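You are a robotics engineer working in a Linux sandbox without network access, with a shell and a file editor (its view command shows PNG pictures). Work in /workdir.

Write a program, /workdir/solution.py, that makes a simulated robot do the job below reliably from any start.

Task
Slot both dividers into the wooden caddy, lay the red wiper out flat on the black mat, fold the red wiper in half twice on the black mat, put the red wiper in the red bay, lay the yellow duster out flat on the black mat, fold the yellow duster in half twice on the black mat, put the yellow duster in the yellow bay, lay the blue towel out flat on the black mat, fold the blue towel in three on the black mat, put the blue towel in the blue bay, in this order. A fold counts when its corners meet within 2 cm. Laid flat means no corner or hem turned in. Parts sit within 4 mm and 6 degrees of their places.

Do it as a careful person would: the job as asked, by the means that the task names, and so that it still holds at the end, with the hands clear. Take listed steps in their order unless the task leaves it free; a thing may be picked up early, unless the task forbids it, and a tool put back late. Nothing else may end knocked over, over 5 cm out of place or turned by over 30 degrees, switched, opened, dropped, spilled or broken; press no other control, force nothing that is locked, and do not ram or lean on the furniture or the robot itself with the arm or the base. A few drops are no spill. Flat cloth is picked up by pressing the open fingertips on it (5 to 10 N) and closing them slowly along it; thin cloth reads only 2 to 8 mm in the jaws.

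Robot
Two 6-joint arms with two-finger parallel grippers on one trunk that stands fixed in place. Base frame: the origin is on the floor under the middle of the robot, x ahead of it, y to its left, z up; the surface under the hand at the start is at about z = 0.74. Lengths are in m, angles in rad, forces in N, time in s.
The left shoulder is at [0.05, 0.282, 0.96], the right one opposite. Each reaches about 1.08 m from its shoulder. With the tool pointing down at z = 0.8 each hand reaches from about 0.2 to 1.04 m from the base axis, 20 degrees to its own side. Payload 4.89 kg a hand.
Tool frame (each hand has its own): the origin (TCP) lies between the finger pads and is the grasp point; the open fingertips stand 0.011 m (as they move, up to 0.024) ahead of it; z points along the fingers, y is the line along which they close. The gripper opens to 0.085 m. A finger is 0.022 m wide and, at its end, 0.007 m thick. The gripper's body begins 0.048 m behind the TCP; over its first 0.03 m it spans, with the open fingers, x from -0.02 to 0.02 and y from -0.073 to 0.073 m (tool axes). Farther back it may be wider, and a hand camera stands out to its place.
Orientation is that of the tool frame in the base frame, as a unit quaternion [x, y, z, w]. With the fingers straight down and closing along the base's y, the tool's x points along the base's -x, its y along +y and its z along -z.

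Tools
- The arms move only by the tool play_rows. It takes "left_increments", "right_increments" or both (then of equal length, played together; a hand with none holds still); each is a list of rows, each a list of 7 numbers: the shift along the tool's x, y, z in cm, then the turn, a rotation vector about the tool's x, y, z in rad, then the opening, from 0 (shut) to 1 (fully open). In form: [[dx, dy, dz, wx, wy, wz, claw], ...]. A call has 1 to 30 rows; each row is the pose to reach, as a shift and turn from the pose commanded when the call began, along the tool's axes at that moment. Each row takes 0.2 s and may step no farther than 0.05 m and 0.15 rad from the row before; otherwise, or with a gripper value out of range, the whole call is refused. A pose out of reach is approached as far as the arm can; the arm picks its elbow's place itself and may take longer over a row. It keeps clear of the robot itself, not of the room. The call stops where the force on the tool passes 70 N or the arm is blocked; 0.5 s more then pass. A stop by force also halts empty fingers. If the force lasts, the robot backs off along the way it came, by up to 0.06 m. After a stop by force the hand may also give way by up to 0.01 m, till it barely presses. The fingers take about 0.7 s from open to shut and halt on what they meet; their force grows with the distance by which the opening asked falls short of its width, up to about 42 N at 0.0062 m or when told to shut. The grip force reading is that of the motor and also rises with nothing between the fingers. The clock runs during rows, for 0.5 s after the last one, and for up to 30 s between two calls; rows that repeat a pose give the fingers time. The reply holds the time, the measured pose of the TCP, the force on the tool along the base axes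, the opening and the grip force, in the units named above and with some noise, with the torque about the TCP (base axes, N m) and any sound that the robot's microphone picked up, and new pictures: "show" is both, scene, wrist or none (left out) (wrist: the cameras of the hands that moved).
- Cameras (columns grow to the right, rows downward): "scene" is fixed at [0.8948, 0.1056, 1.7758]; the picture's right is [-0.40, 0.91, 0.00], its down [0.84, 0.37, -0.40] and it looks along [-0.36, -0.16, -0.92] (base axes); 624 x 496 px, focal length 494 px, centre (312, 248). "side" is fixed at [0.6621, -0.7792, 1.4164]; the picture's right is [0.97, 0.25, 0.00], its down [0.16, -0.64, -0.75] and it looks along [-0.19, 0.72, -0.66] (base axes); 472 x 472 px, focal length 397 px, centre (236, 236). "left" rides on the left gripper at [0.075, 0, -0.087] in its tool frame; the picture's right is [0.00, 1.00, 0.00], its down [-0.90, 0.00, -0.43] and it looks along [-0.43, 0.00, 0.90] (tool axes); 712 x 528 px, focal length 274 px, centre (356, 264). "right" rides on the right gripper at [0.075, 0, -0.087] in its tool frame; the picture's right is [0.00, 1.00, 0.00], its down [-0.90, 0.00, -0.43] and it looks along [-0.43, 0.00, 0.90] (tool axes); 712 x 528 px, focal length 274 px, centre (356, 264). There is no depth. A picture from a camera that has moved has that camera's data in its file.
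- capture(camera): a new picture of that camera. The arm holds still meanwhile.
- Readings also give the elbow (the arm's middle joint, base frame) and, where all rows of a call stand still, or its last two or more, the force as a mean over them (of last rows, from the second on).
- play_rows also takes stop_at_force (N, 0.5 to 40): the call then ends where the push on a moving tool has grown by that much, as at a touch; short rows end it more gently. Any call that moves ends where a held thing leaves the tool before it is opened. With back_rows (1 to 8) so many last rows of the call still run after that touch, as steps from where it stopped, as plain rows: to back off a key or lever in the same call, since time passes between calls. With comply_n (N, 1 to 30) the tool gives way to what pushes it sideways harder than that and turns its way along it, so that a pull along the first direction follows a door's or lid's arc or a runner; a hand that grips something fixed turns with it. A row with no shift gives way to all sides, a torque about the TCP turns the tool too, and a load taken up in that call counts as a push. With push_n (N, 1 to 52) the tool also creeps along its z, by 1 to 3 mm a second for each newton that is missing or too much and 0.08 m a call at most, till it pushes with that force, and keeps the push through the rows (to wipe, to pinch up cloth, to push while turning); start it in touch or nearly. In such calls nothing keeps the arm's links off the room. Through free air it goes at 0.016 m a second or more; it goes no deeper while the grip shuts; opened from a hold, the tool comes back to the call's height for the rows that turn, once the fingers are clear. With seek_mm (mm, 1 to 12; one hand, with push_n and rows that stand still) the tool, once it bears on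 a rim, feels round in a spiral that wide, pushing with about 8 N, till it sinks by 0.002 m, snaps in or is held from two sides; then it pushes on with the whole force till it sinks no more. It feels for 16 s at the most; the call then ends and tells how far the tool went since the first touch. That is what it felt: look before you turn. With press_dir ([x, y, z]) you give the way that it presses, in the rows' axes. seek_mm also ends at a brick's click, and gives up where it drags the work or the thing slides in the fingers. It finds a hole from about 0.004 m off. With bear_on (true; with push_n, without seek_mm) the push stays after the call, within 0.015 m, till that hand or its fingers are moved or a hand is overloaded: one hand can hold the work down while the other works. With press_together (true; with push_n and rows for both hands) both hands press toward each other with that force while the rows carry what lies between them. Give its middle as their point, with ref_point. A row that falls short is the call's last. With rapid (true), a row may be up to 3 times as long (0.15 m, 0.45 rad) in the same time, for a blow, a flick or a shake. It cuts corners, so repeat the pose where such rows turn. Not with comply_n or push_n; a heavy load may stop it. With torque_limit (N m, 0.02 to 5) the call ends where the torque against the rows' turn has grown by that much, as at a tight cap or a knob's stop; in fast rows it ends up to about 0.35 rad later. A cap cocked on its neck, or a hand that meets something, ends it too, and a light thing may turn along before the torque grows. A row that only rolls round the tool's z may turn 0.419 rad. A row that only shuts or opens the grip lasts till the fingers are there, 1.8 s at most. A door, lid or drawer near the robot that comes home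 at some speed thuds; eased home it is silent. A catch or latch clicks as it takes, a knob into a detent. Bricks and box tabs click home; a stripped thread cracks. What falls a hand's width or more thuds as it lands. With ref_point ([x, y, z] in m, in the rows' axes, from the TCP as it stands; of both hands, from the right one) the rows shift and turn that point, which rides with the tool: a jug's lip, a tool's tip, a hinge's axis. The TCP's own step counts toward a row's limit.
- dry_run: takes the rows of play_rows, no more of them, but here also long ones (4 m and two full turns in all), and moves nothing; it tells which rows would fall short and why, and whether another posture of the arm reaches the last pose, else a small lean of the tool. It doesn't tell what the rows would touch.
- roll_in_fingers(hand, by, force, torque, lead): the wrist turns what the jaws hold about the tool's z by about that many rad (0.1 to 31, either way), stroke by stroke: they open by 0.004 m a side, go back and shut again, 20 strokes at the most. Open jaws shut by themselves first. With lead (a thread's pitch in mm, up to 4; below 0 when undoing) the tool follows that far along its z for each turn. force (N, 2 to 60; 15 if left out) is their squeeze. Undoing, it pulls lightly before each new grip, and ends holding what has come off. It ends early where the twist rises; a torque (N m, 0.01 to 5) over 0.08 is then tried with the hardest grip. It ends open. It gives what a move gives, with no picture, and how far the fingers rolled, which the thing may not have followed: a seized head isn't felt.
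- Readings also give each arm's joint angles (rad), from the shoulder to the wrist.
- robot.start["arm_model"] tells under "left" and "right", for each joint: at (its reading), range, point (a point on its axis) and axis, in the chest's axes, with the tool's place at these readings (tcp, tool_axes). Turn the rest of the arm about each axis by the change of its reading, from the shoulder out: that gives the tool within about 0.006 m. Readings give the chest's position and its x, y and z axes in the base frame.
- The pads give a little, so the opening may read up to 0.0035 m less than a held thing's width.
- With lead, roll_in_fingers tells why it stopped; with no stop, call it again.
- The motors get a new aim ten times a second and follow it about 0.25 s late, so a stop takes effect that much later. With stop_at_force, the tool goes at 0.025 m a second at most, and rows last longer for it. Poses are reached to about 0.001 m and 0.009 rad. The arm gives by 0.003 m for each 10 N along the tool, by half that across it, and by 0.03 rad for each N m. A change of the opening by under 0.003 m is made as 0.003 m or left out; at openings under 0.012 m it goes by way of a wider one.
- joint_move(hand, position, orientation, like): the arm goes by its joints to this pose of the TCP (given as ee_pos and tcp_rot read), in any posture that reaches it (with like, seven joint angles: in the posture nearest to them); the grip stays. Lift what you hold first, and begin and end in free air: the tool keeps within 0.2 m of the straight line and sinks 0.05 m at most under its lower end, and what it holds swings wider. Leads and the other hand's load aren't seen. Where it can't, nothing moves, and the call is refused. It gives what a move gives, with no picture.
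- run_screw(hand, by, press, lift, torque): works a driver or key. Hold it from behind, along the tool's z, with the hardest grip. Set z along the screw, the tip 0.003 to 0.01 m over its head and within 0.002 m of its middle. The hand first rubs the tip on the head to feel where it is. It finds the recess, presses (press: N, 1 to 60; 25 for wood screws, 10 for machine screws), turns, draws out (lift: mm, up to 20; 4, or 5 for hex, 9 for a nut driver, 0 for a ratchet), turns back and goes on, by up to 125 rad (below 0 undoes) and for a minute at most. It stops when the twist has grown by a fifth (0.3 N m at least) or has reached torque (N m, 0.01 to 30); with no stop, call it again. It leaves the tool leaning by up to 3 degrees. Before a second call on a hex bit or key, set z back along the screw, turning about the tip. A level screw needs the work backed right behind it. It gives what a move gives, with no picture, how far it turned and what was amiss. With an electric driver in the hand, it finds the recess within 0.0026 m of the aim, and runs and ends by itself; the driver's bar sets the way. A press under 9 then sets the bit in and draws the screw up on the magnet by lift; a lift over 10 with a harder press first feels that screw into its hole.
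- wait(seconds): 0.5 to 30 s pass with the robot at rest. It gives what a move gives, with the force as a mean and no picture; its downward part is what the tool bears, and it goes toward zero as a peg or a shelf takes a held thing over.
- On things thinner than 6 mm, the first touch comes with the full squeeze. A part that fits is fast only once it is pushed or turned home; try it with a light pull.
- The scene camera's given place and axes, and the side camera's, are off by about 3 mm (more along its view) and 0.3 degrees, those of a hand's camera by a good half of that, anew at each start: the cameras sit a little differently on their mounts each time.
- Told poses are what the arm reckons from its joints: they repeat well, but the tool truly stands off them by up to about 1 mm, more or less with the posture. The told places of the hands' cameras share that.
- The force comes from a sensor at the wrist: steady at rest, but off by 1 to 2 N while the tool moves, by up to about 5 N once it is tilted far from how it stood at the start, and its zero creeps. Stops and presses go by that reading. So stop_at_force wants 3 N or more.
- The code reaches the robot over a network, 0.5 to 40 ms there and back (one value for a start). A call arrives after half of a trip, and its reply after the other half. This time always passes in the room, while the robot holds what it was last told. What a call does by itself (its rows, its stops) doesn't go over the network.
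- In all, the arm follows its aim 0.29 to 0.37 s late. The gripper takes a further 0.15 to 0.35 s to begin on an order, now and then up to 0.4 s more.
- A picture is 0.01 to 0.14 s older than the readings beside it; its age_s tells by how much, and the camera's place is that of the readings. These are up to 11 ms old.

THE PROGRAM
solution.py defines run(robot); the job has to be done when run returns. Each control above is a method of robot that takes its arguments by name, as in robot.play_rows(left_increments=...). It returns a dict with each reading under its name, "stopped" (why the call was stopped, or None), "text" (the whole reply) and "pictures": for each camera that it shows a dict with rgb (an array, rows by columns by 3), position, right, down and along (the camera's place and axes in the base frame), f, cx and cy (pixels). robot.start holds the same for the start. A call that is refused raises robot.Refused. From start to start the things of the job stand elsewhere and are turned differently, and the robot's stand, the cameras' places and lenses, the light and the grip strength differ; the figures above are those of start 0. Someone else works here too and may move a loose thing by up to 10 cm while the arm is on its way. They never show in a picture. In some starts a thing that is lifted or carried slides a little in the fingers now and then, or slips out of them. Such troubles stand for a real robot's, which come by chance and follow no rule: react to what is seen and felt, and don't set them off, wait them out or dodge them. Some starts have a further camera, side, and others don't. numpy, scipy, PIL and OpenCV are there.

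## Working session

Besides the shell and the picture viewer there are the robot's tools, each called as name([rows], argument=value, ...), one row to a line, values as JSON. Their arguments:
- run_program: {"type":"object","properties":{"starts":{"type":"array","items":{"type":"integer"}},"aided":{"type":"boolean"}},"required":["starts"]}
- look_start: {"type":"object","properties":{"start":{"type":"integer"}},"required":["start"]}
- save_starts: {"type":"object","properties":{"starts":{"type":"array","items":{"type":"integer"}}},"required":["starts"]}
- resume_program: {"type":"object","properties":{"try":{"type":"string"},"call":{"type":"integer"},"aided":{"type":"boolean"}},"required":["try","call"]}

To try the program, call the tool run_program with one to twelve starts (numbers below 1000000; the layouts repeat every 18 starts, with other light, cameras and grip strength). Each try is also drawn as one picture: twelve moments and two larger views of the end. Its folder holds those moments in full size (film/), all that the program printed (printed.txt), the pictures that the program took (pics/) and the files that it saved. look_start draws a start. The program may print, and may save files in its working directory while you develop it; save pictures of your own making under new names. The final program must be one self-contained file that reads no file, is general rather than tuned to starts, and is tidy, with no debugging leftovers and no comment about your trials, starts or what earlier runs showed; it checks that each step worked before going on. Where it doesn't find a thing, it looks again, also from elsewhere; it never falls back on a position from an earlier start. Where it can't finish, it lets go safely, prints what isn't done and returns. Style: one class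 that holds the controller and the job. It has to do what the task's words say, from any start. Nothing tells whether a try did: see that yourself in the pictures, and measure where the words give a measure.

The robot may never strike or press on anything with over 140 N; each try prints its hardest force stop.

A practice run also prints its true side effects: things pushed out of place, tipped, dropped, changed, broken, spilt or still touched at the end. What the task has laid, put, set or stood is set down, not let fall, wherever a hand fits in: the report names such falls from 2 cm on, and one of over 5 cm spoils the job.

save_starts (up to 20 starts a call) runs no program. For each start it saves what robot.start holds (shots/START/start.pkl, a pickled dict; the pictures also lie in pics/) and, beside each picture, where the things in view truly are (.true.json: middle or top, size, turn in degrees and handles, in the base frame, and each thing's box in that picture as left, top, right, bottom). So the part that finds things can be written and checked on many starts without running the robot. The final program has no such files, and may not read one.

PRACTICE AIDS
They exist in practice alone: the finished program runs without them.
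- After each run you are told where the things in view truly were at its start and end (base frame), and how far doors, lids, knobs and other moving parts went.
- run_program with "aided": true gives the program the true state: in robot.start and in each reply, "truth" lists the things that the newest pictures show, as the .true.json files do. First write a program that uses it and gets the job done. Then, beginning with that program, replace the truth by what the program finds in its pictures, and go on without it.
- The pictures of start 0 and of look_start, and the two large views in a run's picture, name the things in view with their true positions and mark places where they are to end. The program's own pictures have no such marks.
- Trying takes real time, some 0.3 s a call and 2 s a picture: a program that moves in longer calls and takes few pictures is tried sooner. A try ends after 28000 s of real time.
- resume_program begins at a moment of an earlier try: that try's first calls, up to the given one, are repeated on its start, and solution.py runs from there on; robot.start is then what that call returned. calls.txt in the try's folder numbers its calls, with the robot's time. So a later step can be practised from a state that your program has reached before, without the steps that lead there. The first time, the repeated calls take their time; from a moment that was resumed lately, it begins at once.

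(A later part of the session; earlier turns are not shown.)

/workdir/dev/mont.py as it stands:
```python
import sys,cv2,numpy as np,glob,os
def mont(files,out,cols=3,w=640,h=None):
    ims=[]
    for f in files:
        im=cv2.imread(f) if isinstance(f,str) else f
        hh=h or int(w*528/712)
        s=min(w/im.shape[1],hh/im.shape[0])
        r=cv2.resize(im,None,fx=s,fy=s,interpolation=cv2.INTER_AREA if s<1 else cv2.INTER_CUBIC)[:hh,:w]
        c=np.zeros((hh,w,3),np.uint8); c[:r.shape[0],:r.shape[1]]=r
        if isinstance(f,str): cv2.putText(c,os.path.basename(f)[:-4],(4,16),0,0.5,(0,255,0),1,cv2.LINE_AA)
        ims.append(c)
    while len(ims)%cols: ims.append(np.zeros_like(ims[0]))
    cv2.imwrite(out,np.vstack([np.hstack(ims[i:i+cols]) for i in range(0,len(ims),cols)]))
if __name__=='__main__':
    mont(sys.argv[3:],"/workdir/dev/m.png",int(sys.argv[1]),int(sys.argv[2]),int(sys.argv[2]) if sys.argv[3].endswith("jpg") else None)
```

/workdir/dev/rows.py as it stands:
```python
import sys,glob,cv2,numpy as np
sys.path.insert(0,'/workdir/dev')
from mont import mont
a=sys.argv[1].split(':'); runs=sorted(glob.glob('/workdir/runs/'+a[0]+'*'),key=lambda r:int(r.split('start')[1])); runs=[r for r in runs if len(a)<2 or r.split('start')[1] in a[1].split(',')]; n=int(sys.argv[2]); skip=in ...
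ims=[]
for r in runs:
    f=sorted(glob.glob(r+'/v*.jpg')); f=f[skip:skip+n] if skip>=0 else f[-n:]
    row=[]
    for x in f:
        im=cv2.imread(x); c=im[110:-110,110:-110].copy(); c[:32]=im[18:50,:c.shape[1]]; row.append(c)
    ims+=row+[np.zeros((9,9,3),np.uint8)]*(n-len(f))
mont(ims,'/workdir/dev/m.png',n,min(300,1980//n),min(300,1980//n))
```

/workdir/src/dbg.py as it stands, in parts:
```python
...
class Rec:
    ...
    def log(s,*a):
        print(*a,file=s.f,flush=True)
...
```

run_program(starts=[0,1,2,3,4,5,6,7,8,9,10,11], aided=true)

```text
start 0: the program ran to its end; ended at 213 s after 95 calls; force stops 0; side effects: none; picture: runs/020_start0/film.png
truly, at the start (base frame, m): long divider middle [0.747, -0.226, 0.772], turned -93.0 degrees; short divider middle [0.707, -0.224, 0.772], turned -93.0 degrees; red wiper middle [0.679, 0.157, 0.757], its own corners [[0.66, 0.254, 0.741], [0.626, 0.16, 0.741], [0.69, 0.133, 0.756], [0.663, 0.202, 0.76]], 22% lying open; black mat top [0.412, 0.125, 0.744], turned -90.0 degrees; red bay top [0.372, -0.155, 0.746], turned -90.0 degrees; yellow duster middle [0.84, 0.041, 0.757], its own corners [[0.856, 0.148, 0.744], [0.843, 0.069, 0.741], [0.777, -0.064, 0.741], [0.908, 0.047, 0.741]], 27% lying open; yellow bay top [0.562, -0.155, 0.746], turned -90.0 degrees; blue towel middle [0.606, 0.414, 0.757], its own corners [[0.647, 0.501, 0.741], [0.653, 0.398, 0.741], [0.601, 0.326, 0.741], [0.5, 0.364, 0.741]], 27% lying open; blue bay top [0.467, -0.31, 0.746], turned -90.0 degrees; wooden caddy middle [0.467, -0.225, 0.762], turned -90.0 degrees; divider rest middle [0.727, -0.225, 0.752], turned -93.0 degrees; red scrap tray middle [0.627, 0.565, 0.756], turned -90.0 degrees
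truly, at the end (base frame, m): long divider middle [0.747, -0.226, 0.772], turned -93.0 degrees; short divider middle [0.707, -0.224, 0.772], turned -93.0 degrees; red wiper middle [0.478, 0.137, 0.751], its own corners [[0.484, 0.294, 0.743], [0.396, 0.094, 0.745], [0.511, 0.044, 0.748], [0.408, 0.114, 0.746]], 37% lying open; black mat top [0.412, 0.125, 0.744], turned -90.0 degrees; red bay top [0.372, -0.155, 0.746], turned -90.0 degrees; yellow duster middle [0.84, 0.041, 0.757], its own corners [[0.856, 0.148, 0.744], [0.843, 0.069, 0.741], [0.777, -0.064, 0.741], [0.908, 0.047, 0.741]], 27% lying open; yellow bay top [0.562, -0.155, 0.746], turned -90.0 degrees; blue towel middle [0.606, 0.414, 0.757], its own corners [[0.647, 0.501, 0.741], [0.653, 0.398, 0.741], [0.601, 0.326, 0.741], [0.5, 0.364, 0.741]], 27% lying open; blue bay top [0.467, -0.31, 0.746], turned -90.0 degrees; wooden caddy middle [0.467, -0.225, 0.762], turned -90.0 degrees; divider rest middle [0.727, -0.225, 0.752], turned -93.0 degrees; short stitching lock middle [0.622, -0.54, 0.748], turned -96.0 degrees

start 1: the program ran to its end; ended at 202 s after 89 calls; force stops 0; side effects: none; picture: runs/020_start1/film.png
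truly, at the start (base frame, m): long divider middle [0.806, -0.235, 0.772], turned -95.0 degrees; short divider middle [0.766, -0.232, 0.772], turned -95.0 degrees; red wiper middle [0.73, -0.007, 0.757], its own corners [[0.682, 0.086, 0.741], [0.691, -0.011, 0.741], [0.792, -0.046, 0.741], [0.757, 0.059, 0.741]], 25% lying open; black mat top [0.462, 0.025, 0.744], turned -90.0 degrees; red bay top [0.422, -0.255, 0.746], turned -90.0 degrees; yellow duster middle [0.959, 0.036, 0.754], its own corners [[0.949, 0.148, 0.745], [0.959, 0.052, 0.741], [0.945, -0.09, 0.741], [1.03, 0.049, 0.741]], 26% lying open; yellow bay top [0.612, -0.255, 0.746], turned -90.0 degrees; blue towel middle [0.72, 0.284, 0.754], its own corners [[0.732, 0.382, 0.741], [0.773, 0.289, 0.741], [0.73, 0.195, 0.741], [0.595, 0.231, 0.741]], 33% lying open; blue bay top [0.517, -0.41, 0.746], turned -90.0 degrees; wooden caddy middle [0.517, -0.325, 0.762], turned -90.0 degrees; divider rest middle [0.786, -0.234, 0.752], turned -95.0 degrees
truly, at the end (base frame, m): long divider middle [0.806, -0.235, 0.772], turned -95.0 degrees; short divider middle [0.766, -0.232, 0.772], turned -95.0 degrees; red wiper middle [0.73, -0.007, 0.756], its own corners [[0.682, 0.086, 0.741], [0.691, -0.011, 0.741], [0.792, -0.046, 0.741], [0.757, 0.059, 0.741]], 25% lying open; black mat top [0.462, 0.025, 0.744], turned -90.0 degrees; red bay top [0.422, -0.255, 0.746], turned -90.0 degrees; yellow duster middle [0.522, 0.024, 0.753], its own corners [[0.536, 0.196, 0.762], [0.442, 0.018, 0.745], [0.587, -0.081, 0.745], [0.474, 0.009, 0.781]], 33% lying open; yellow bay top [0.612, -0.255, 0.746], turned -90.0 degrees; blue towel middle [0.72, 0.284, 0.754], its own corners [[0.732, 0.382, 0.741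], [0.773, 0.289, 0.741], [0.73, 0.195, 0.741], [0.595, 0.231, 0.741]], 33% lying open; blue bay top [0.517, -0.41, 0.746], turned -90.0 degrees; wooden caddy middle [0.517, -0.325, 0.762], turned -90.0 degrees; divider rest middle [0.786, -0.234, 0.752], turned -95.0 degrees; short stitching lock middle [0.672, -0.64, 0.748], turned -96.0 degrees

start 2: the program ran to its end; ended at 179 s after 80 calls; force stops 0; side effects: none; picture: runs/020_start2/film.png
truly, at the start (base frame, m): long divider middle [0.865, -0.258, 0.772], turned -88.0 degrees; short divider middle [0.825, -0.259, 0.772], turned -88.0 degrees; red wiper middle [0.769, 0.092, 0.758], its own corners [[0.74, 0.187, 0.756], [0.711, 0.093, 0.741], [0.817, 0.056, 0.741], [0.773, 0.172, 0.741]], 27% lying open; black mat top [0.512, 0.075, 0.744], turned -90.0 degrees; red bay top [0.472, -0.205, 0.746], turned -90.0 degrees; yellow duster middle [0.967, 0.114, 0.754], its own corners [[0.963, 0.228, 0.741], [0.952, 0.137, 0.74], [0.959, -0.035, 0.741], [0.984, 0.149, 0.75]], 25% lying open; yellow bay top [0.662, -0.205, 0.746], turned -90.0 degrees; blue towel middle [0.684, 0.349, 0.756], its own corners [[0.716, 0.425, 0.741], [0.714, 0.32, 0.741], [0.681, 0.248, 0.741], [0.562, 0.387, 0.742]], 35% lying open; blue bay top [0.567, -0.36, 0.746], turned -90.0 degrees; wooden caddy middle [0.567, -0.275, 0.762], turned -90.0 degrees; red scrap tray middle [0.727, 0.515, 0.756], turned -90.0 degrees; divider rest middle [0.845, -0.259, 0.752], turned -88.0 degrees; blue impeller middle [0.677, 0.64, 0.758], turned -78.0 degrees
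truly, at the end (base frame, m): long divider middle [0.865, -0.258, 0.772], turned -88.0 degrees; short divider middle [0.825, -0.259, 0.772], turned -88.0 degrees; red wiper middle [0.769, 0.092, 0.758], its own corners [[0.74, 0.187, 0.756], [0.711, 0.093, 0.741], [0.817, 0.056, 0.741], [0.773, 0.172, 0.741]], 27% lying open; black mat top [0.512, 0.075, 0.744], turned -90.0 degrees; red bay top [0.472, -0.205, 0.746], turned -90.0 degrees; yellow duster middle [0.967, 0.114, 0.754], its own corners [[0.963, 0.228, 0.741], [0.952, 0.137, 0.74], [0.959, -0.035, 0.741], [0.984, 0.149, 0.75]], 25% lying open; yellow bay top [0.662, -0.205, 0.746], turned -90.0 degrees; blue towel middle [0.454, 0.066, 0.75], its own corners [[0.59, 0.007, 0.752], [0.415, -0.027, 0.747], [0.499, 0.105, 0.745], [0.465, 0.231, 0.745]], 59% lying open; blue bay top [0.567, -0.36, 0.746], turned -90.0 degrees; wooden caddy middle [0.567, -0.275, 0.762], turned -90.0 degrees; divider rest middle [0.845, -0.259, 0.752], turned -88.0 degrees; short stitching lock middle [0.722, -0.59, 0.748], turned -96.0 degrees

start 3: the program ran to its end; ended at 203 s after 94 calls; force stops 0; side effects: none; picture: runs/020_start3/film.png
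truly, at the start (base frame, m): long divider middle [0.759, -0.328, 0.772], turned -72.0 degrees; short divider middle [0.721, -0.34, 0.772], turned -72.0 degrees; red wiper middle [0.678, 0.01, 0.754], its own corners [[0.61, 0.095, 0.741], [0.616, 0.013, 0.741], [0.701, -0.025, 0.741], [0.677, 0.074, 0.745]], 30% lying open; black mat top [0.412, 0.025, 0.744], turned -90.0 degrees; red bay top [0.372, -0.255, 0.746], turned -90.0 degrees; yellow duster middle [0.821, 0.035, 0.753], its own corners [[0.815, 0.149, 0.743], [0.803, 0.058, 0.74], [0.768, -0.093, 0.741], [0.904, 0.06, 0.741]], 32% lying open; yellow bay top [0.562, -0.255, 0.746], turned -90.0 degrees; blue towel middle [0.629, 0.283, 0.758], its own corners [[0.653, 0.384, 0.741], [0.683, 0.272, 0.741], [0.654, 0.191, 0.741], [0.504, 0.235, 0.741]], 33% lying open; blue bay top [0.467, -0.41, 0.746], turned -90.0 degrees; wooden caddy middle [0.467, -0.325, 0.762], turned -90.0 degrees; divider rest middle [0.74, -0.334, 0.752], turned -72.0 degrees; red scrap tray middle [0.627, 0.465, 0.756], turned -90.0 degrees
truly, at the end (base frame, m): long divider middle [0.759, -0.328, 0.772], turned -72.0 degrees; short divider middle [0.721, -0.34, 0.772], turned -72.0 degrees; red wiper middle [0.427, 0.167, 0.757], its own corners [[0.352, 0.236, 0.764], [0.403, 0.197, 0.749], [0.42, 0.09, 0.753], [0.439, 0.123, 0.747]], 24% lying open; black mat top [0.412, 0.025, 0.744], turned -90.0 degrees; red bay top [0.372, -0.255, 0.746], turned -90.0 degrees; yellow duster middle [0.821, 0.035, 0.753], its own corners [[0.815, 0.149, 0.743], [0.803, 0.058, 0.74], [0.768, -0.093, 0.741], [0.904, 0.06, 0.741]], 32% lying open; yellow bay top [0.562, -0.255, 0.746], turned -90.0 degrees; blue towel middle [0.629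, 0.283, 0.758], its own corners [[0.653, 0.384, 0.741], [0.683, 0.272, 0.741], [0.654, 0.191, 0.741], [0.504, 0.235, 0.741]], 33% lying open; blue bay top [0.467, -0.41, 0.746], turned -90.0 degrees; wooden caddy middle [0.467, -0.325, 0.762], turned -90.0 degrees; divider rest middle [0.74, -0.334, 0.752], turned -72.0 degrees; short stitching lock middle [0.622, -0.64, 0.748], turned -96.0 degrees

start 4: the program ran to its end; ended at 226 s after 98 calls; force stops 0; side effects: none; picture: runs/020_start4/film.png
truly, at the start (base frame, m): long divider middle [0.807, -0.296, 0.772], turned -84.0 degrees; short divider middle [0.767, -0.3, 0.772], turned -84.0 degrees; red wiper middle [0.713, 0.046, 0.756], its own corners [[0.658, 0.137, 0.741], [0.666, 0.048, 0.741], [0.756, 0.022, 0.741], [0.737, 0.111, 0.743]], 22% lying open; black mat top [0.462, 0.025, 0.744], turned -90.0 degrees; red bay top [0.422, -0.255, 0.746], turned -90.0 degrees; yellow duster middle [0.926, 0.032, 0.754], its own corners [[0.902, 0.147, 0.741], [0.901, 0.059, 0.741], [0.915, -0.089, 0.741], [1.004, 0.055, 0.741]], 30% lying open; yellow bay top [0.612, -0.255, 0.746], turned -90.0 degrees; blue towel middle [0.677, 0.297, 0.757], its own corners [[0.746, 0.383, 0.741], [0.731, 0.27, 0.741], [0.674, 0.212, 0.741], [0.557, 0.255, 0.741]], 30% lying open; blue bay top [0.517, -0.41, 0.746], turned -90.0 degrees; divider rest middle [0.787, -0.298, 0.752], turned -84.0 degrees; wooden caddy middle [0.517, -0.325, 0.762], turned -90.0 degrees; short stitching lock middle [0.672, -0.64, 0.748], turned -96.0 degrees; long stitching lock middle [0.802, -0.64, 0.748], turned -87.0 degrees; long stitching lock middle [0.672, -0.69, 0.748], turned -90.0 degrees; medium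 stitching lock middle [0.802, -0.69, 0.748], turned -93.0 degrees
truly, at the end (base frame, m): long divider middle [0.807, -0.296, 0.772], turned -84.0 degrees; short divider middle [0.767, -0.3, 0.772], turned -84.0 degrees; red wiper middle [0.713, 0.046, 0.756], its own corners [[0.658, 0.137, 0.741], [0.666, 0.048, 0.741], [0.756, 0.022, 0.741], [0.737, 0.111, 0.743]], 22% lying open; black mat top [0.462, 0.025, 0.744], turned -90.0 degrees; red bay top [0.422, -0.255, 0.746], turned -90.0 degrees; yellow duster middle [0.436, 0.125, 0.756], its own corners [[0.446, 0.275, 0.741], [0.471, 0.127, 0.746], [0.431, 0.021, 0.759], [0.452, 0.049, 0.772]], 28% lying open; yellow bay top [0.612, -0.255, 0.746], turned -90.0 degrees; blue towel middle [0.677, 0.297, 0.757], its own corners [[0.746, 0.383, 0.741], [0.731, 0.27, 0.741], [0.674, 0.212, 0.741], [0.557, 0.255, 0.741]], 30% lying open; blue bay top [0.517, -0.41, 0.746], turned -90.0 degrees; wooden caddy middle [0.517, -0.325, 0.762], turned -90.0 degrees; divider rest middle [0.787, -0.298, 0.752], turned -84.0 degrees; short stitching lock middle [0.672, -0.64, 0.748], turned -96.0 degrees

start 5: the program ran to its end; ended at 198 s after 89 calls; force stops 0; side effects: none; picture: runs/020_start5/film.png
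truly, at the start (base frame, m): long divider middle [0.761, -0.22, 0.772], turned -88.0 degrees; short divider middle [0.721, -0.221, 0.772], turned -88.0 degrees; red wiper middle [0.653, 0.142, 0.754], its own corners [[0.596, 0.221, 0.741], [0.612, 0.161, 0.741], [0.692, 0.138, 0.763], [0.605, 0.202, 0.748]], 25% lying open; black mat top [0.412, 0.125, 0.744], turned -90.0 degrees; red bay top [0.372, -0.155, 0.746], turned -90.0 degrees; yellow duster middle [0.87, 0.131, 0.754], its own corners [[0.867, 0.245, 0.743], [0.844, 0.157, 0.74], [0.877, -0.004, 0.741], [0.867, 0.17, 0.76]], 21% lying open; yellow bay top [0.562, -0.155, 0.746], turned -90.0 degrees; blue towel middle [0.619, 0.416, 0.759], its own corners [[0.63, 0.484, 0.744], [0.669, 0.4, 0.741], [0.603, 0.33, 0.741], [0.506, 0.376, 0.741]], 27% lying open; blue bay top [0.467, -0.31, 0.746], turned -90.0 degrees; divider rest middle [0.741, -0.221, 0.752], turned -88.0 degrees; wooden caddy middle [0.467, -0.225, 0.762], turned -90.0 degrees; red scrap tray middle [0.627, 0.565, 0.756], turned -90.0 degrees
truly, at the end (base frame, m): long divider middle [0.761, -0.22, 0.772], turned -88.0 degrees; short divider middle [0.721, -0.221, 0.772], turned -88.0 degrees; red wiper middle [0.653, 0.142, 0.754], its own corners [[0.596, 0.221, 0.741], [0.612, 0.161, 0.741], [0.692, 0.138, 0.763], [0.605, 0.202, 0.748]], 25% lying open; black mat top [0.412, 0.125, 0.744], turned -90.0 degrees; red bay top [0.372, -0.155, 0.746], turned -90.0 degrees; yellow duster middle [0.87, 0.131, 0.754], its own corners [[0.867, 0.245, 0.743], [0.844, 0.157, 0.74], [0.877, -0.004, 0.741], [0.867, 0.17, 0.76]], 21% lying open; yellow bay top [0.562, -0.155, 0.746], turned -90.0 degrees; blue towel middle [0.405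, 0.247, 0.756], its own corners [[0.415, 0.139, 0.75], [0.34, 0.207, 0.745], [0.358, 0.308, 0.745], [0.438, 0.193, 0.746]], 32% lying open; blue bay top [0.467, -0.31, 0.746], turned -90.0 degrees; wooden caddy middle [0.467, -0.225, 0.762], turned -90.0 degrees; divider rest middle [0.741, -0.221, 0.752], turned -88.0 degrees; short stitching lock middle [0.622, -0.54, 0.748], turned -96.0 degrees

start 6: the program ran to its end; ended at 216 s after 94 calls; force stops 0; side effects: none; picture: runs/020_start6/film.png
truly, at the start (base frame, m): long divider middle [0.863, -0.186, 0.772], turned -86.0 degrees; short divider middle [0.823, -0.188, 0.772], turned -86.0 degrees; red wiper middle [0.763, 0.116, 0.756], its own corners [[0.716, 0.207, 0.741], [0.713, 0.115, 0.741], [0.804, 0.081, 0.741], [0.779, 0.192, 0.741]], 25% lying open; black mat top [0.512, 0.075, 0.744], turned -90.0 degrees; red bay top [0.472, -0.205, 0.746], turned -90.0 degrees; yellow duster middle [0.978, 0.13, 0.754], its own corners [[0.94, 0.242, 0.741], [0.98, 0.147, 0.74], [0.982, 0.005, 0.741], [1.061, 0.168, 0.741]], 35% lying open; yellow bay top [0.662, -0.205, 0.746], turned -90.0 degrees; blue towel middle [0.725, 0.375, 0.756], its own corners [[0.764, 0.456, 0.741], [0.782, 0.364, 0.742], [0.708, 0.29, 0.741], [0.629, 0.365, 0.741]], 28% lying open; blue bay top [0.567, -0.36, 0.746], turned -90.0 degrees; wooden caddy middle [0.567, -0.275, 0.762], turned -90.0 degrees; red scrap tray middle [0.727, 0.515, 0.756], turned -90.0 degrees; divider rest middle [0.843, -0.187, 0.752], turned -86.0 degrees; short stitching lock middle [0.722, -0.59, 0.748], turned -96.0 degrees; long stitching lock middle [0.722, -0.64, 0.748], turned -90.0 degrees; long stitching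 lock middle [0.852, -0.59, 0.748], turned -87.0 degrees; blue impeller middle [0.677, 0.64, 0.758], turned -78.0 degrees
truly, at the end (base frame, m): long divider middle [0.863, -0.186, 0.772], turned -86.0 degrees; short divider middle [0.823, -0.188, 0.772], turned -86.0 degrees; red wiper middle [0.501, 0.223, 0.758], its own corners [[0.495, 0.325, 0.743], [0.461, 0.208, 0.772], [0.507, 0.236, 0.75], [0.479, 0.144, 0.747]], 26% lying open; black mat top [0.512, 0.075, 0.744], turned -90.0 degrees; red bay top [0.472, -0.205, 0.746], turned -90.0 degrees; yellow duster middle [0.978, 0.13, 0.754], its own corners [[0.94, 0.242, 0.741], [0.98, 0.147, 0.74], [0.982, 0.005, 0.741], [1.061, 0.168, 0.741]], 35% lying open; yellow bay top [0.662, -0.205, 0.746], turned -90.0 degrees; blue towel middle [0.725, 0.375, 0.756], its own corners [[0.764, 0.456, 0.741], [0.782, 0.364, 0.742], [0.708, 0.29, 0.741], [0.629, 0.365, 0.741]], 28% lying open; blue bay top [0.567, -0.36, 0.746], turned -90.0 degrees; wooden caddy middle [0.567, -0.275, 0.762], turned -90.0 degrees; divider rest middle [0.843, -0.187, 0.752], turned -86.0 degrees; short stitching lock middle [0.722, -0.59, 0.748], turned -96.0 degrees

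start 7: the program ran to its end; ended at 197 s after 93 calls; force stops 0; side effects: none; picture: runs/020_start7/film.png
truly, at the start (base frame, m): long divider middle [0.693, -0.311, 0.772], turned -100.0 degrees; short divider middle [0.654, -0.304, 0.772], turned -100.0 degrees; red wiper middle [0.625, -0.038, 0.756], its own corners [[0.586, 0.06, 0.76], [0.564, -0.022, 0.741], [0.666, -0.074, 0.741], [0.629, 0.037, 0.743]], 24% lying open; black mat top [0.362, -0.025, 0.744], turned -90.0 degrees; red bay top [0.322, -0.305, 0.746], turned -90.0 degrees; yellow duster middle [0.802, -0.02, 0.753], its own corners [[0.811, 0.097, 0.741], [0.782, 0.007, 0.74], [0.746, -0.125, 0.741], [0.829, 0.009, 0.778]], 23% lying open; yellow bay top [0.512, -0.305, 0.746], turned -90.0 degrees; blue towel middle [0.586, 0.245, 0.757], its own corners [[0.622, 0.317, 0.741], [0.583, 0.241, 0.741], [0.557, 0.151, 0.741], [0.473, 0.203, 0.741]], 27% lying open; blue bay top [0.417, -0.46, 0.746], turned -90.0 degrees; divider rest middle [0.673, -0.307, 0.752], turned -100.0 degrees; wooden caddy middle [0.417, -0.375, 0.762], turned -90.0 degrees
truly, at the end (base frame, m): long divider middle [0.693, -0.311, 0.772], turned -100.0 degrees; short divider middle [0.654, -0.304, 0.772], turned -100.0 degrees; red wiper middle [0.625, -0.038, 0.756], its own corners [[0.586, 0.06, 0.76], [0.564, -0.022, 0.741], [0.666, -0.074, 0.741], [0.629, 0.037, 0.743]], 24% lying open; black mat top [0.362, -0.025, 0.744], turned -90.0 degrees; red bay top [0.322, -0.305, 0.746], turned -90.0 degrees; yellow duster middle [0.388, 0.137, 0.753], its own corners [[0.376, 0.072, 0.751], [0.356, 0.234, 0.741], [0.368, 0.171, 0.741], [0.4, 0.109, 0.744]], 28% lying open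; yellow bay top [0.512, -0.305, 0.746], turned -90.0 degrees; blue towel middle [0.586, 0.245, 0.757], its own corners [[0.622, 0.317, 0.741], [0.583, 0.241, 0.741], [0.557, 0.151, 0.741], [0.473, 0.203, 0.741]], 27% lying open; blue bay top [0.417, -0.46, 0.746], turned -90.0 degrees; wooden caddy middle [0.417, -0.375, 0.762], turned -90.0 degrees; divider rest middle [0.673, -0.307, 0.752], turned -100.0 degrees; red scrap tray middle [0.577, 0.415, 0.756], turned -90.0 degrees; short stitching lock middle [0.572, -0.69, 0.748], turned -96.0 degrees

start 8: the program ran to its end; ended at 175 s after 71 calls; force stops 0; side effects: none; picture: runs/020_start8/film.png
truly, at the start (base frame, m): long divider middle [0.869, -0.218, 0.772], turned -72.0 degrees; short divider middle [0.831, -0.231, 0.772], turned -72.0 degrees; red wiper middle [0.775, 0.136, 0.758], its own corners [[0.716, 0.223, 0.758], [0.71, 0.139, 0.742], [0.831, 0.101, 0.741], [0.793, 0.208, 0.741]], 24% lying open; black mat top [0.512, 0.125, 0.744], turned -90.0 degrees; red bay top [0.472, -0.155, 0.746], turned -90.0 degrees; yellow duster middle [0.973, 0.147, 0.753], its own corners [[0.956, 0.261, 0.741], [0.949, 0.17, 0.74], [0.94, 0.021, 0.741], [0.976, 0.175, 0.763]], 23% lying open; yellow bay top [0.662, -0.155, 0.746], turned -90.0 degrees; blue towel middle [0.685, 0.417, 0.757], its own corners [[0.704, 0.509, 0.741], [0.726, 0.397, 0.741], [0.666, 0.329, 0.741], [0.572, 0.373, 0.741]], 26% lying open; blue bay top [0.567, -0.31, 0.746], turned -90.0 degrees; long stitching lock middle [0.722, -0.59, 0.748], turned -90.0 degrees; short stitching lock middle [0.722, -0.54, 0.748], turned -96.0 degrees; medium stitching lock middle [0.722, -0.64, 0.748], turned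 -84.0 degrees; red scrap tray middle [0.727, 0.565, 0.756], turned -90.0 degrees
truly, at the end (base frame, m): long divider middle [0.869, -0.218, 0.772], turned -72.0 degrees; short divider middle [0.831, -0.231, 0.772], turned -72.0 degrees; red wiper middle [0.775, 0.136, 0.758], its own corners [[0.716, 0.223, 0.758], [0.71, 0.139, 0.742], [0.831, 0.101, 0.741], [0.793, 0.208, 0.741]], 24% lying open; black mat top [0.512, 0.125, 0.744], turned -90.0 degrees; red bay top [0.472, -0.155, 0.746], turned -90.0 degrees; yellow duster middle [0.973, 0.147, 0.753], its own corners [[0.956, 0.261, 0.741], [0.949, 0.17, 0.74], [0.94, 0.021, 0.741], [0.976, 0.175, 0.763]], 23% lying open; yellow bay top [0.662, -0.155, 0.746], turned -90.0 degrees; blue towel middle [0.601, 0.157, 0.753], its own corners [[0.607, 0.305, 0.743], [0.58, 0.237, 0.745], [0.633, -0.023, 0.754], [0.496, 0.125, 0.755]], 37% lying open; blue bay top [0.567, -0.31, 0.746], turned -90.0 degrees; wooden caddy middle [0.567, -0.225, 0.762], turned -90.0 degrees; divider rest middle [0.85, -0.224, 0.752], turned -72.0 degrees; short stitching lock middle [0.722, -0.54, 0.748], turned -96.0 degrees

start 9: the program ran to its end; ended at 194 s after 94 calls; force stops 0; side effects: none; picture: runs/020_start9/film.png
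truly, at the start (base frame, m): long divider middle [0.884, -0.261, 0.772], turned -75.0 degrees; short divider middle [0.845, -0.272, 0.772], turned -75.0 degrees; red wiper middle [0.755, 0.108, 0.756], its own corners [[0.705, 0.199, 0.759], [0.694, 0.117, 0.741], [0.8, 0.088, 0.741], [0.738, 0.187, 0.745]], 21% lying open; black mat top [0.512, 0.075, 0.744], turned -90.0 degrees; red bay top [0.472, -0.205, 0.746], turned -90.0 degrees; yellow duster middle [0.954, 0.109, 0.756], its own corners [[0.992, 0.213, 0.743], [0.954, 0.131, 0.74], [0.879, 0.003, 0.741], [0.961, 0.138, 0.777]], 23% lying open; yellow bay top [0.662, -0.205, 0.746], turned -90.0 degrees; blue towel middle [0.748, 0.371, 0.756], its own corners [[0.781, 0.459, 0.741], [0.807, 0.351, 0.742], [0.753, 0.256, 0.744], [0.641, 0.367, 0.741]], 29% lying open; blue bay top [0.567, -0.36, 0.746], turned -90.0 degrees; wooden caddy middle [0.567, -0.275, 0.762], turned -90.0 degrees; red scrap tray middle [0.727, 0.515, 0.756], turned -90.0 degrees; divider rest middle [0.864, -0.267, 0.752], turned -75.0 degrees
truly, at the end (base frame, m): long divider middle [0.884, -0.261, 0.772], turned -75.0 degrees; short divider middle [0.845, -0.272, 0.772], turned -75.0 degrees; red wiper middle [0.52, 0.201, 0.757], its own corners [[0.474, 0.304, 0.741], [0.561, 0.164, 0.745], [0.477, 0.152, 0.745], [0.561, 0.185, 0.748]], 27% lying open; black mat top [0.512, 0.075, 0.744], turned -90.0 degrees; red bay top [0.472, -0.205, 0.746], turned -90.0 degrees; yellow duster middle [0.954, 0.109, 0.756], its own corners [[0.992, 0.213, 0.743], [0.954, 0.131, 0.74], [0.879, 0.003, 0.741], [0.961, 0.138, 0.777]], 23% lying open; yellow bay top [0.662, -0.205, 0.746], turned -90.0 degrees; blue towel middle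 [0.748, 0.371, 0.756], its own corners [[0.781, 0.459, 0.741], [0.807, 0.351, 0.742], [0.753, 0.256, 0.744], [0.641, 0.367, 0.741]], 29% lying open; blue bay top [0.567, -0.36, 0.746], turned -90.0 degrees; wooden caddy middle [0.567, -0.275, 0.762], turned -90.0 degrees; divider rest middle [0.864, -0.267, 0.752], turned -75.0 degrees; short stitching lock middle [0.722, -0.59, 0.748], turned -96.0 degrees

start 10: the program ran to its end; ended at 197 s after 93 calls; force stops 0; side effects: none; picture: runs/020_start10/film.png
truly, at the start (base frame, m): long divider middle [0.824, -0.187, 0.772], turned -87.0 degrees; short divider middle [0.784, -0.189, 0.772], turned -87.0 degrees; red wiper middle [0.691, 0.103, 0.755], its own corners [[0.633, 0.182, 0.741], [0.649, 0.122, 0.741], [0.756, 0.089, 0.741], [0.638, 0.173, 0.743]], 25% lying open; black mat top [0.462, 0.075, 0.744], turned -90.0 degrees; red bay top [0.422, -0.205, 0.746], turned -90.0 degrees; yellow duster middle [0.893, 0.055, 0.755], its own corners [[0.861, 0.163, 0.744], [0.881, 0.072, 0.74], [0.953, -0.043, 0.741], [0.931, 0.116, 0.741]], 30% lying open; yellow bay top [0.612, -0.205, 0.746], turned -90.0 degrees; blue towel middle [0.706, 0.364, 0.757], its own corners [[0.775, 0.449, 0.741], [0.777, 0.36, 0.741], [0.701, 0.284, 0.741], [0.582, 0.348, 0.741]], 29% lying open; blue bay top [0.517, -0.36, 0.746], turned -90.0 degrees; wooden caddy middle [0.517, -0.275, 0.762], turned -90.0 degrees; red scrap tray middle [0.677, 0.515, 0.756], turned -90.0 degrees; divider rest middle [0.804, -0.188, 0.752], turned -87.0 degrees; cracked impeller middle [0.737, 0.64, 0.758], turned -90.0 degrees; blue impeller middle [0.627, 0.64, 0.758], turned -78.0 degrees
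truly, at the end (base frame, m): long divider middle [0.824, -0.187, 0.772], turned -87.0 degrees; short divider middle [0.784, -0.189, 0.772], turned -87.0 degrees; red wiper middle [0.691, 0.103, 0.754], its own corners [[0.633, 0.182, 0.741], [0.649, 0.122, 0.741], [0.755, 0.089, 0.741], [0.638, 0.173, 0.743]], 25% lying open; black mat top [0.462, 0.075, 0.744], turned -90.0 degrees; red bay top [0.422, -0.205, 0.746], turned -90.0 degrees; yellow duster middle [0.463, 0.193, 0.757], its own corners [[0.427, 0.122, 0.745], [0.47, 0.269, 0.742], [0.429, 0.247, 0.755], [0.498, 0.124, 0.746]], 32% lying open; yellow bay top [0.612, -0.205, 0.746], turned -90.0 degrees; blue towel middle [0.706, 0.364, 0.757], its own corners [[0.775, 0.449, 0.741], [0.777, 0.36, 0.741], [0.701, 0.284, 0.741], [0.582, 0.348, 0.741]], 29% lying open; blue bay top [0.517, -0.36, 0.746], turned -90.0 degrees; wooden caddy middle [0.517, -0.275, 0.762], turned -90.0 degrees; divider rest middle [0.804, -0.188, 0.752], turned -87.0 degrees; short stitching lock middle [0.672, -0.59, 0.748], turned -96.0 degrees

start 11: the program ran to its end; ended at 220 s after 86 calls; force stops 0; side effects: none; picture: runs/020_start11/film.png
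truly, at the start (base frame, m): long divider middle [0.863, -0.236, 0.772], turned -90.0 degrees; short divider middle [0.823, -0.236, 0.772], turned -90.0 degrees; red wiper middle [0.771, 0.062, 0.756], its own corners [[0.714, 0.152, 0.755], [0.718, 0.065, 0.741], [0.816, 0.028, 0.741], [0.743, 0.114, 0.764]], 23% lying open; black mat top [0.512, 0.075, 0.744], turned -90.0 degrees; red bay top [0.472, -0.205, 0.746], turned -90.0 degrees; yellow duster middle [0.967, 0.075, 0.756], its own corners [[0.954, 0.179, 0.741], [0.952, 0.088, 0.741], [0.941, -0.056, 0.741], [1.036, 0.113, 0.741]], 29% lying open; yellow bay top [0.662, -0.205, 0.746], turned -90.0 degrees; blue towel middle [0.729, 0.341, 0.755], its own corners [[0.731, 0.412, 0.748], [0.772, 0.351, 0.742], [0.783, 0.266, 0.741], [0.625, 0.291, 0.741]], 27% lying open; blue bay top [0.567, -0.36, 0.746], turned -90.0 degrees; wooden caddy middle [0.567, -0.275, 0.762], turned -90.0 degrees; divider rest middle [0.843, -0.236, 0.752], turned -90.0 degrees; short stitching lock middle [0.722, -0.59, 0.748], turned -96.0 degrees; red scrap tray middle [0.727, 0.515, 0.756], turned -90.0 degrees
truly, at the end (base frame, m): long divider middle [0.863, -0.236, 0.772], turned -90.0 degrees; short divider middle [0.823, -0.236, 0.772], turned -90.0 degrees; red wiper middle [0.771, 0.062, 0.756], its own corners [[0.714, 0.152, 0.755], [0.718, 0.065, 0.741], [0.816, 0.028, 0.741], [0.743, 0.114, 0.764]], 23% lying open; black mat top [0.512, 0.075, 0.744], turned -90.0 degrees; red bay top [0.472, -0.205, 0.746], turned -90.0 degrees; yellow duster middle [0.967, 0.075, 0.756], its own corners [[0.954, 0.179, 0.741], [0.952, 0.088, 0.741], [0.941, -0.056, 0.741], [1.036, 0.113, 0.741]], 29% lying open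; yellow bay top [0.662, -0.205, 0.746], turned -90.0 degrees; blue towel middle [0.438, 0.077, 0.753], its own corners [[0.408, 0.022, 0.756], [0.48, -0.02, 0.745], [0.486, 0.221, 0.746], [0.456, 0.188, 0.758]], 39% lying open; blue bay top [0.567, -0.36, 0.746], turned -90.0 degrees; wooden caddy middle [0.567, -0.275, 0.762], turned -90.0 degrees; divider rest middle [0.843, -0.236, 0.752], turned -90.0 degrees; short stitching lock middle [0.722, -0.59, 0.748], turned -96.0 degrees
```

```bash
cd /workdir; cat > dev/sum.py <<'EOF'
import sys,glob
for r in sorted(glob.glob('/workdir/runs/'+sys.argv[1]+'*'),key=lambda r:int(r.split('start')[1])):
    out=[]
    for l in open(r+'/log.txt'):
        l=l.rstrip()
        if l.startswith('  * SEE'): out.append(' '.join(w for w in l.split()[3:] if w[0]!='A' or '%' not in l))
        elif l.startswith('  * ACT'): out.append('|'+l[8:])
        elif l.startswith(('  * TROUBLE','  * RES')): out.append('['+l[4:130]+']')
        elif not l.startswith(('#','  *')): out.append(l[:150])
    print(r.split('start')[1]+':',' '.join(out))
EOF
python3 dev/sum.py 020; python3 dev/rows.py 020:0,3,6,9,1,4 9 0
```

```text
0: 22% |S o3.6 21% 25% 24% 22% 25% |S o3.6 40% 39% 32% 39% 40% |S o4.0 38% 32% 23% 34% 35% |S o2.8 30% 25% 31% 28% |G o4.0 d263 F3 37%
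1: 26% |S o2.0 26% 22% 32% 29% 33% |S o2.3 30% 33% |G o2.3 d227 F2 49% |S o2.9 27% 21% 36% |G o1.6 d237 F2 66% |S o2.0 31% |G o2.9 d273 F2 33%
2: 35% |S o9.5 43% 40% 34% 30% |G o2.0 d286 F2 51% |P o9.5/4.1 d241 F2 69% |S o2.0 37% 43% 34% 36% 38% |S o2.7 31% |G o3.7 d247 F2 59%
3: 30% |S o5.3 31% |G o3.2 d238 F3 29% |S o7.3 20% 20% 26% 22% 23% |S o4.6 24% 25% 30% 31% |G o3.5 d214 F2 29% |S o4.9 23% 20% 23% 24% 24%
4: 30% |S o1.9 39% 29% 34% 36% |G o1.6 d274 F2 42% |S o2.6 31% 34% 25% |G o3.8 d196 F2 26% |S o3.2 27% 25% 26% 26% 29% |S o2.9 27% 22% 25% 26% 28%
5: 27% |S o2.3 44% 32% 33% 39% 41% |S o2.7 43% 29% 38% 40% 42% |S o2.7 44% 37% |G o2.3 d224 F3 63% |S o3.2 29% 23% 30% 29% 32%
6: 25% |S o4.8 35% |G o3.2 d250 F2 28% |S o3.2 19% 28% 18% 21% 22% |S o2.4 24% 26% 23% 25% |G o4.0 d223 F1 35% |S o3.2 25% 22% 26% 22% 26%
7: 23% |S o2.8 28% 26% 24% 24% 26% |S o2.0 32% 26% 29% 26% 26% |S o6.4 24% 23% 25% 24% 25% |S o2.0 24% 20% 25% 26% 28%
8: 26% |S o2.9 42% 42% |G o2.4 d293 F3 50% |S o2.4 32% |G o8.8 d284 F2 50% |P o3.3/3.3 d256 F1 33% |S o4.4 25% |G o2.4 d268 F1 37%
9: 21% |S o4.0 27% 24% 30% |G o3.6 d182 F2 29% |S o3.2 29% 29% |G o3.6 d215 F2 34% |S o8.4 30% 29% 30% 30% 34% |S o4.4 30% 31% 24% 25% 27%
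10: 30% |S o3.2 27% 34% 20% 26% 27% |S o1.6 21% 16% 24% 29% 30% |S o2.9 27% 25% 28% 29% 31% |S o1.9 36% 28% 31% 32% 32%
11: 27% |S o2.8 42% 31% 36% 38% 39% |S o4.0 35% 30% 28% 33% |G o2.8 d249 F2 61% |S o2.8 38% 32% 34% |G o2.8 d226 F1 50% |P o3.1/3.1 d252 F1 39%
```

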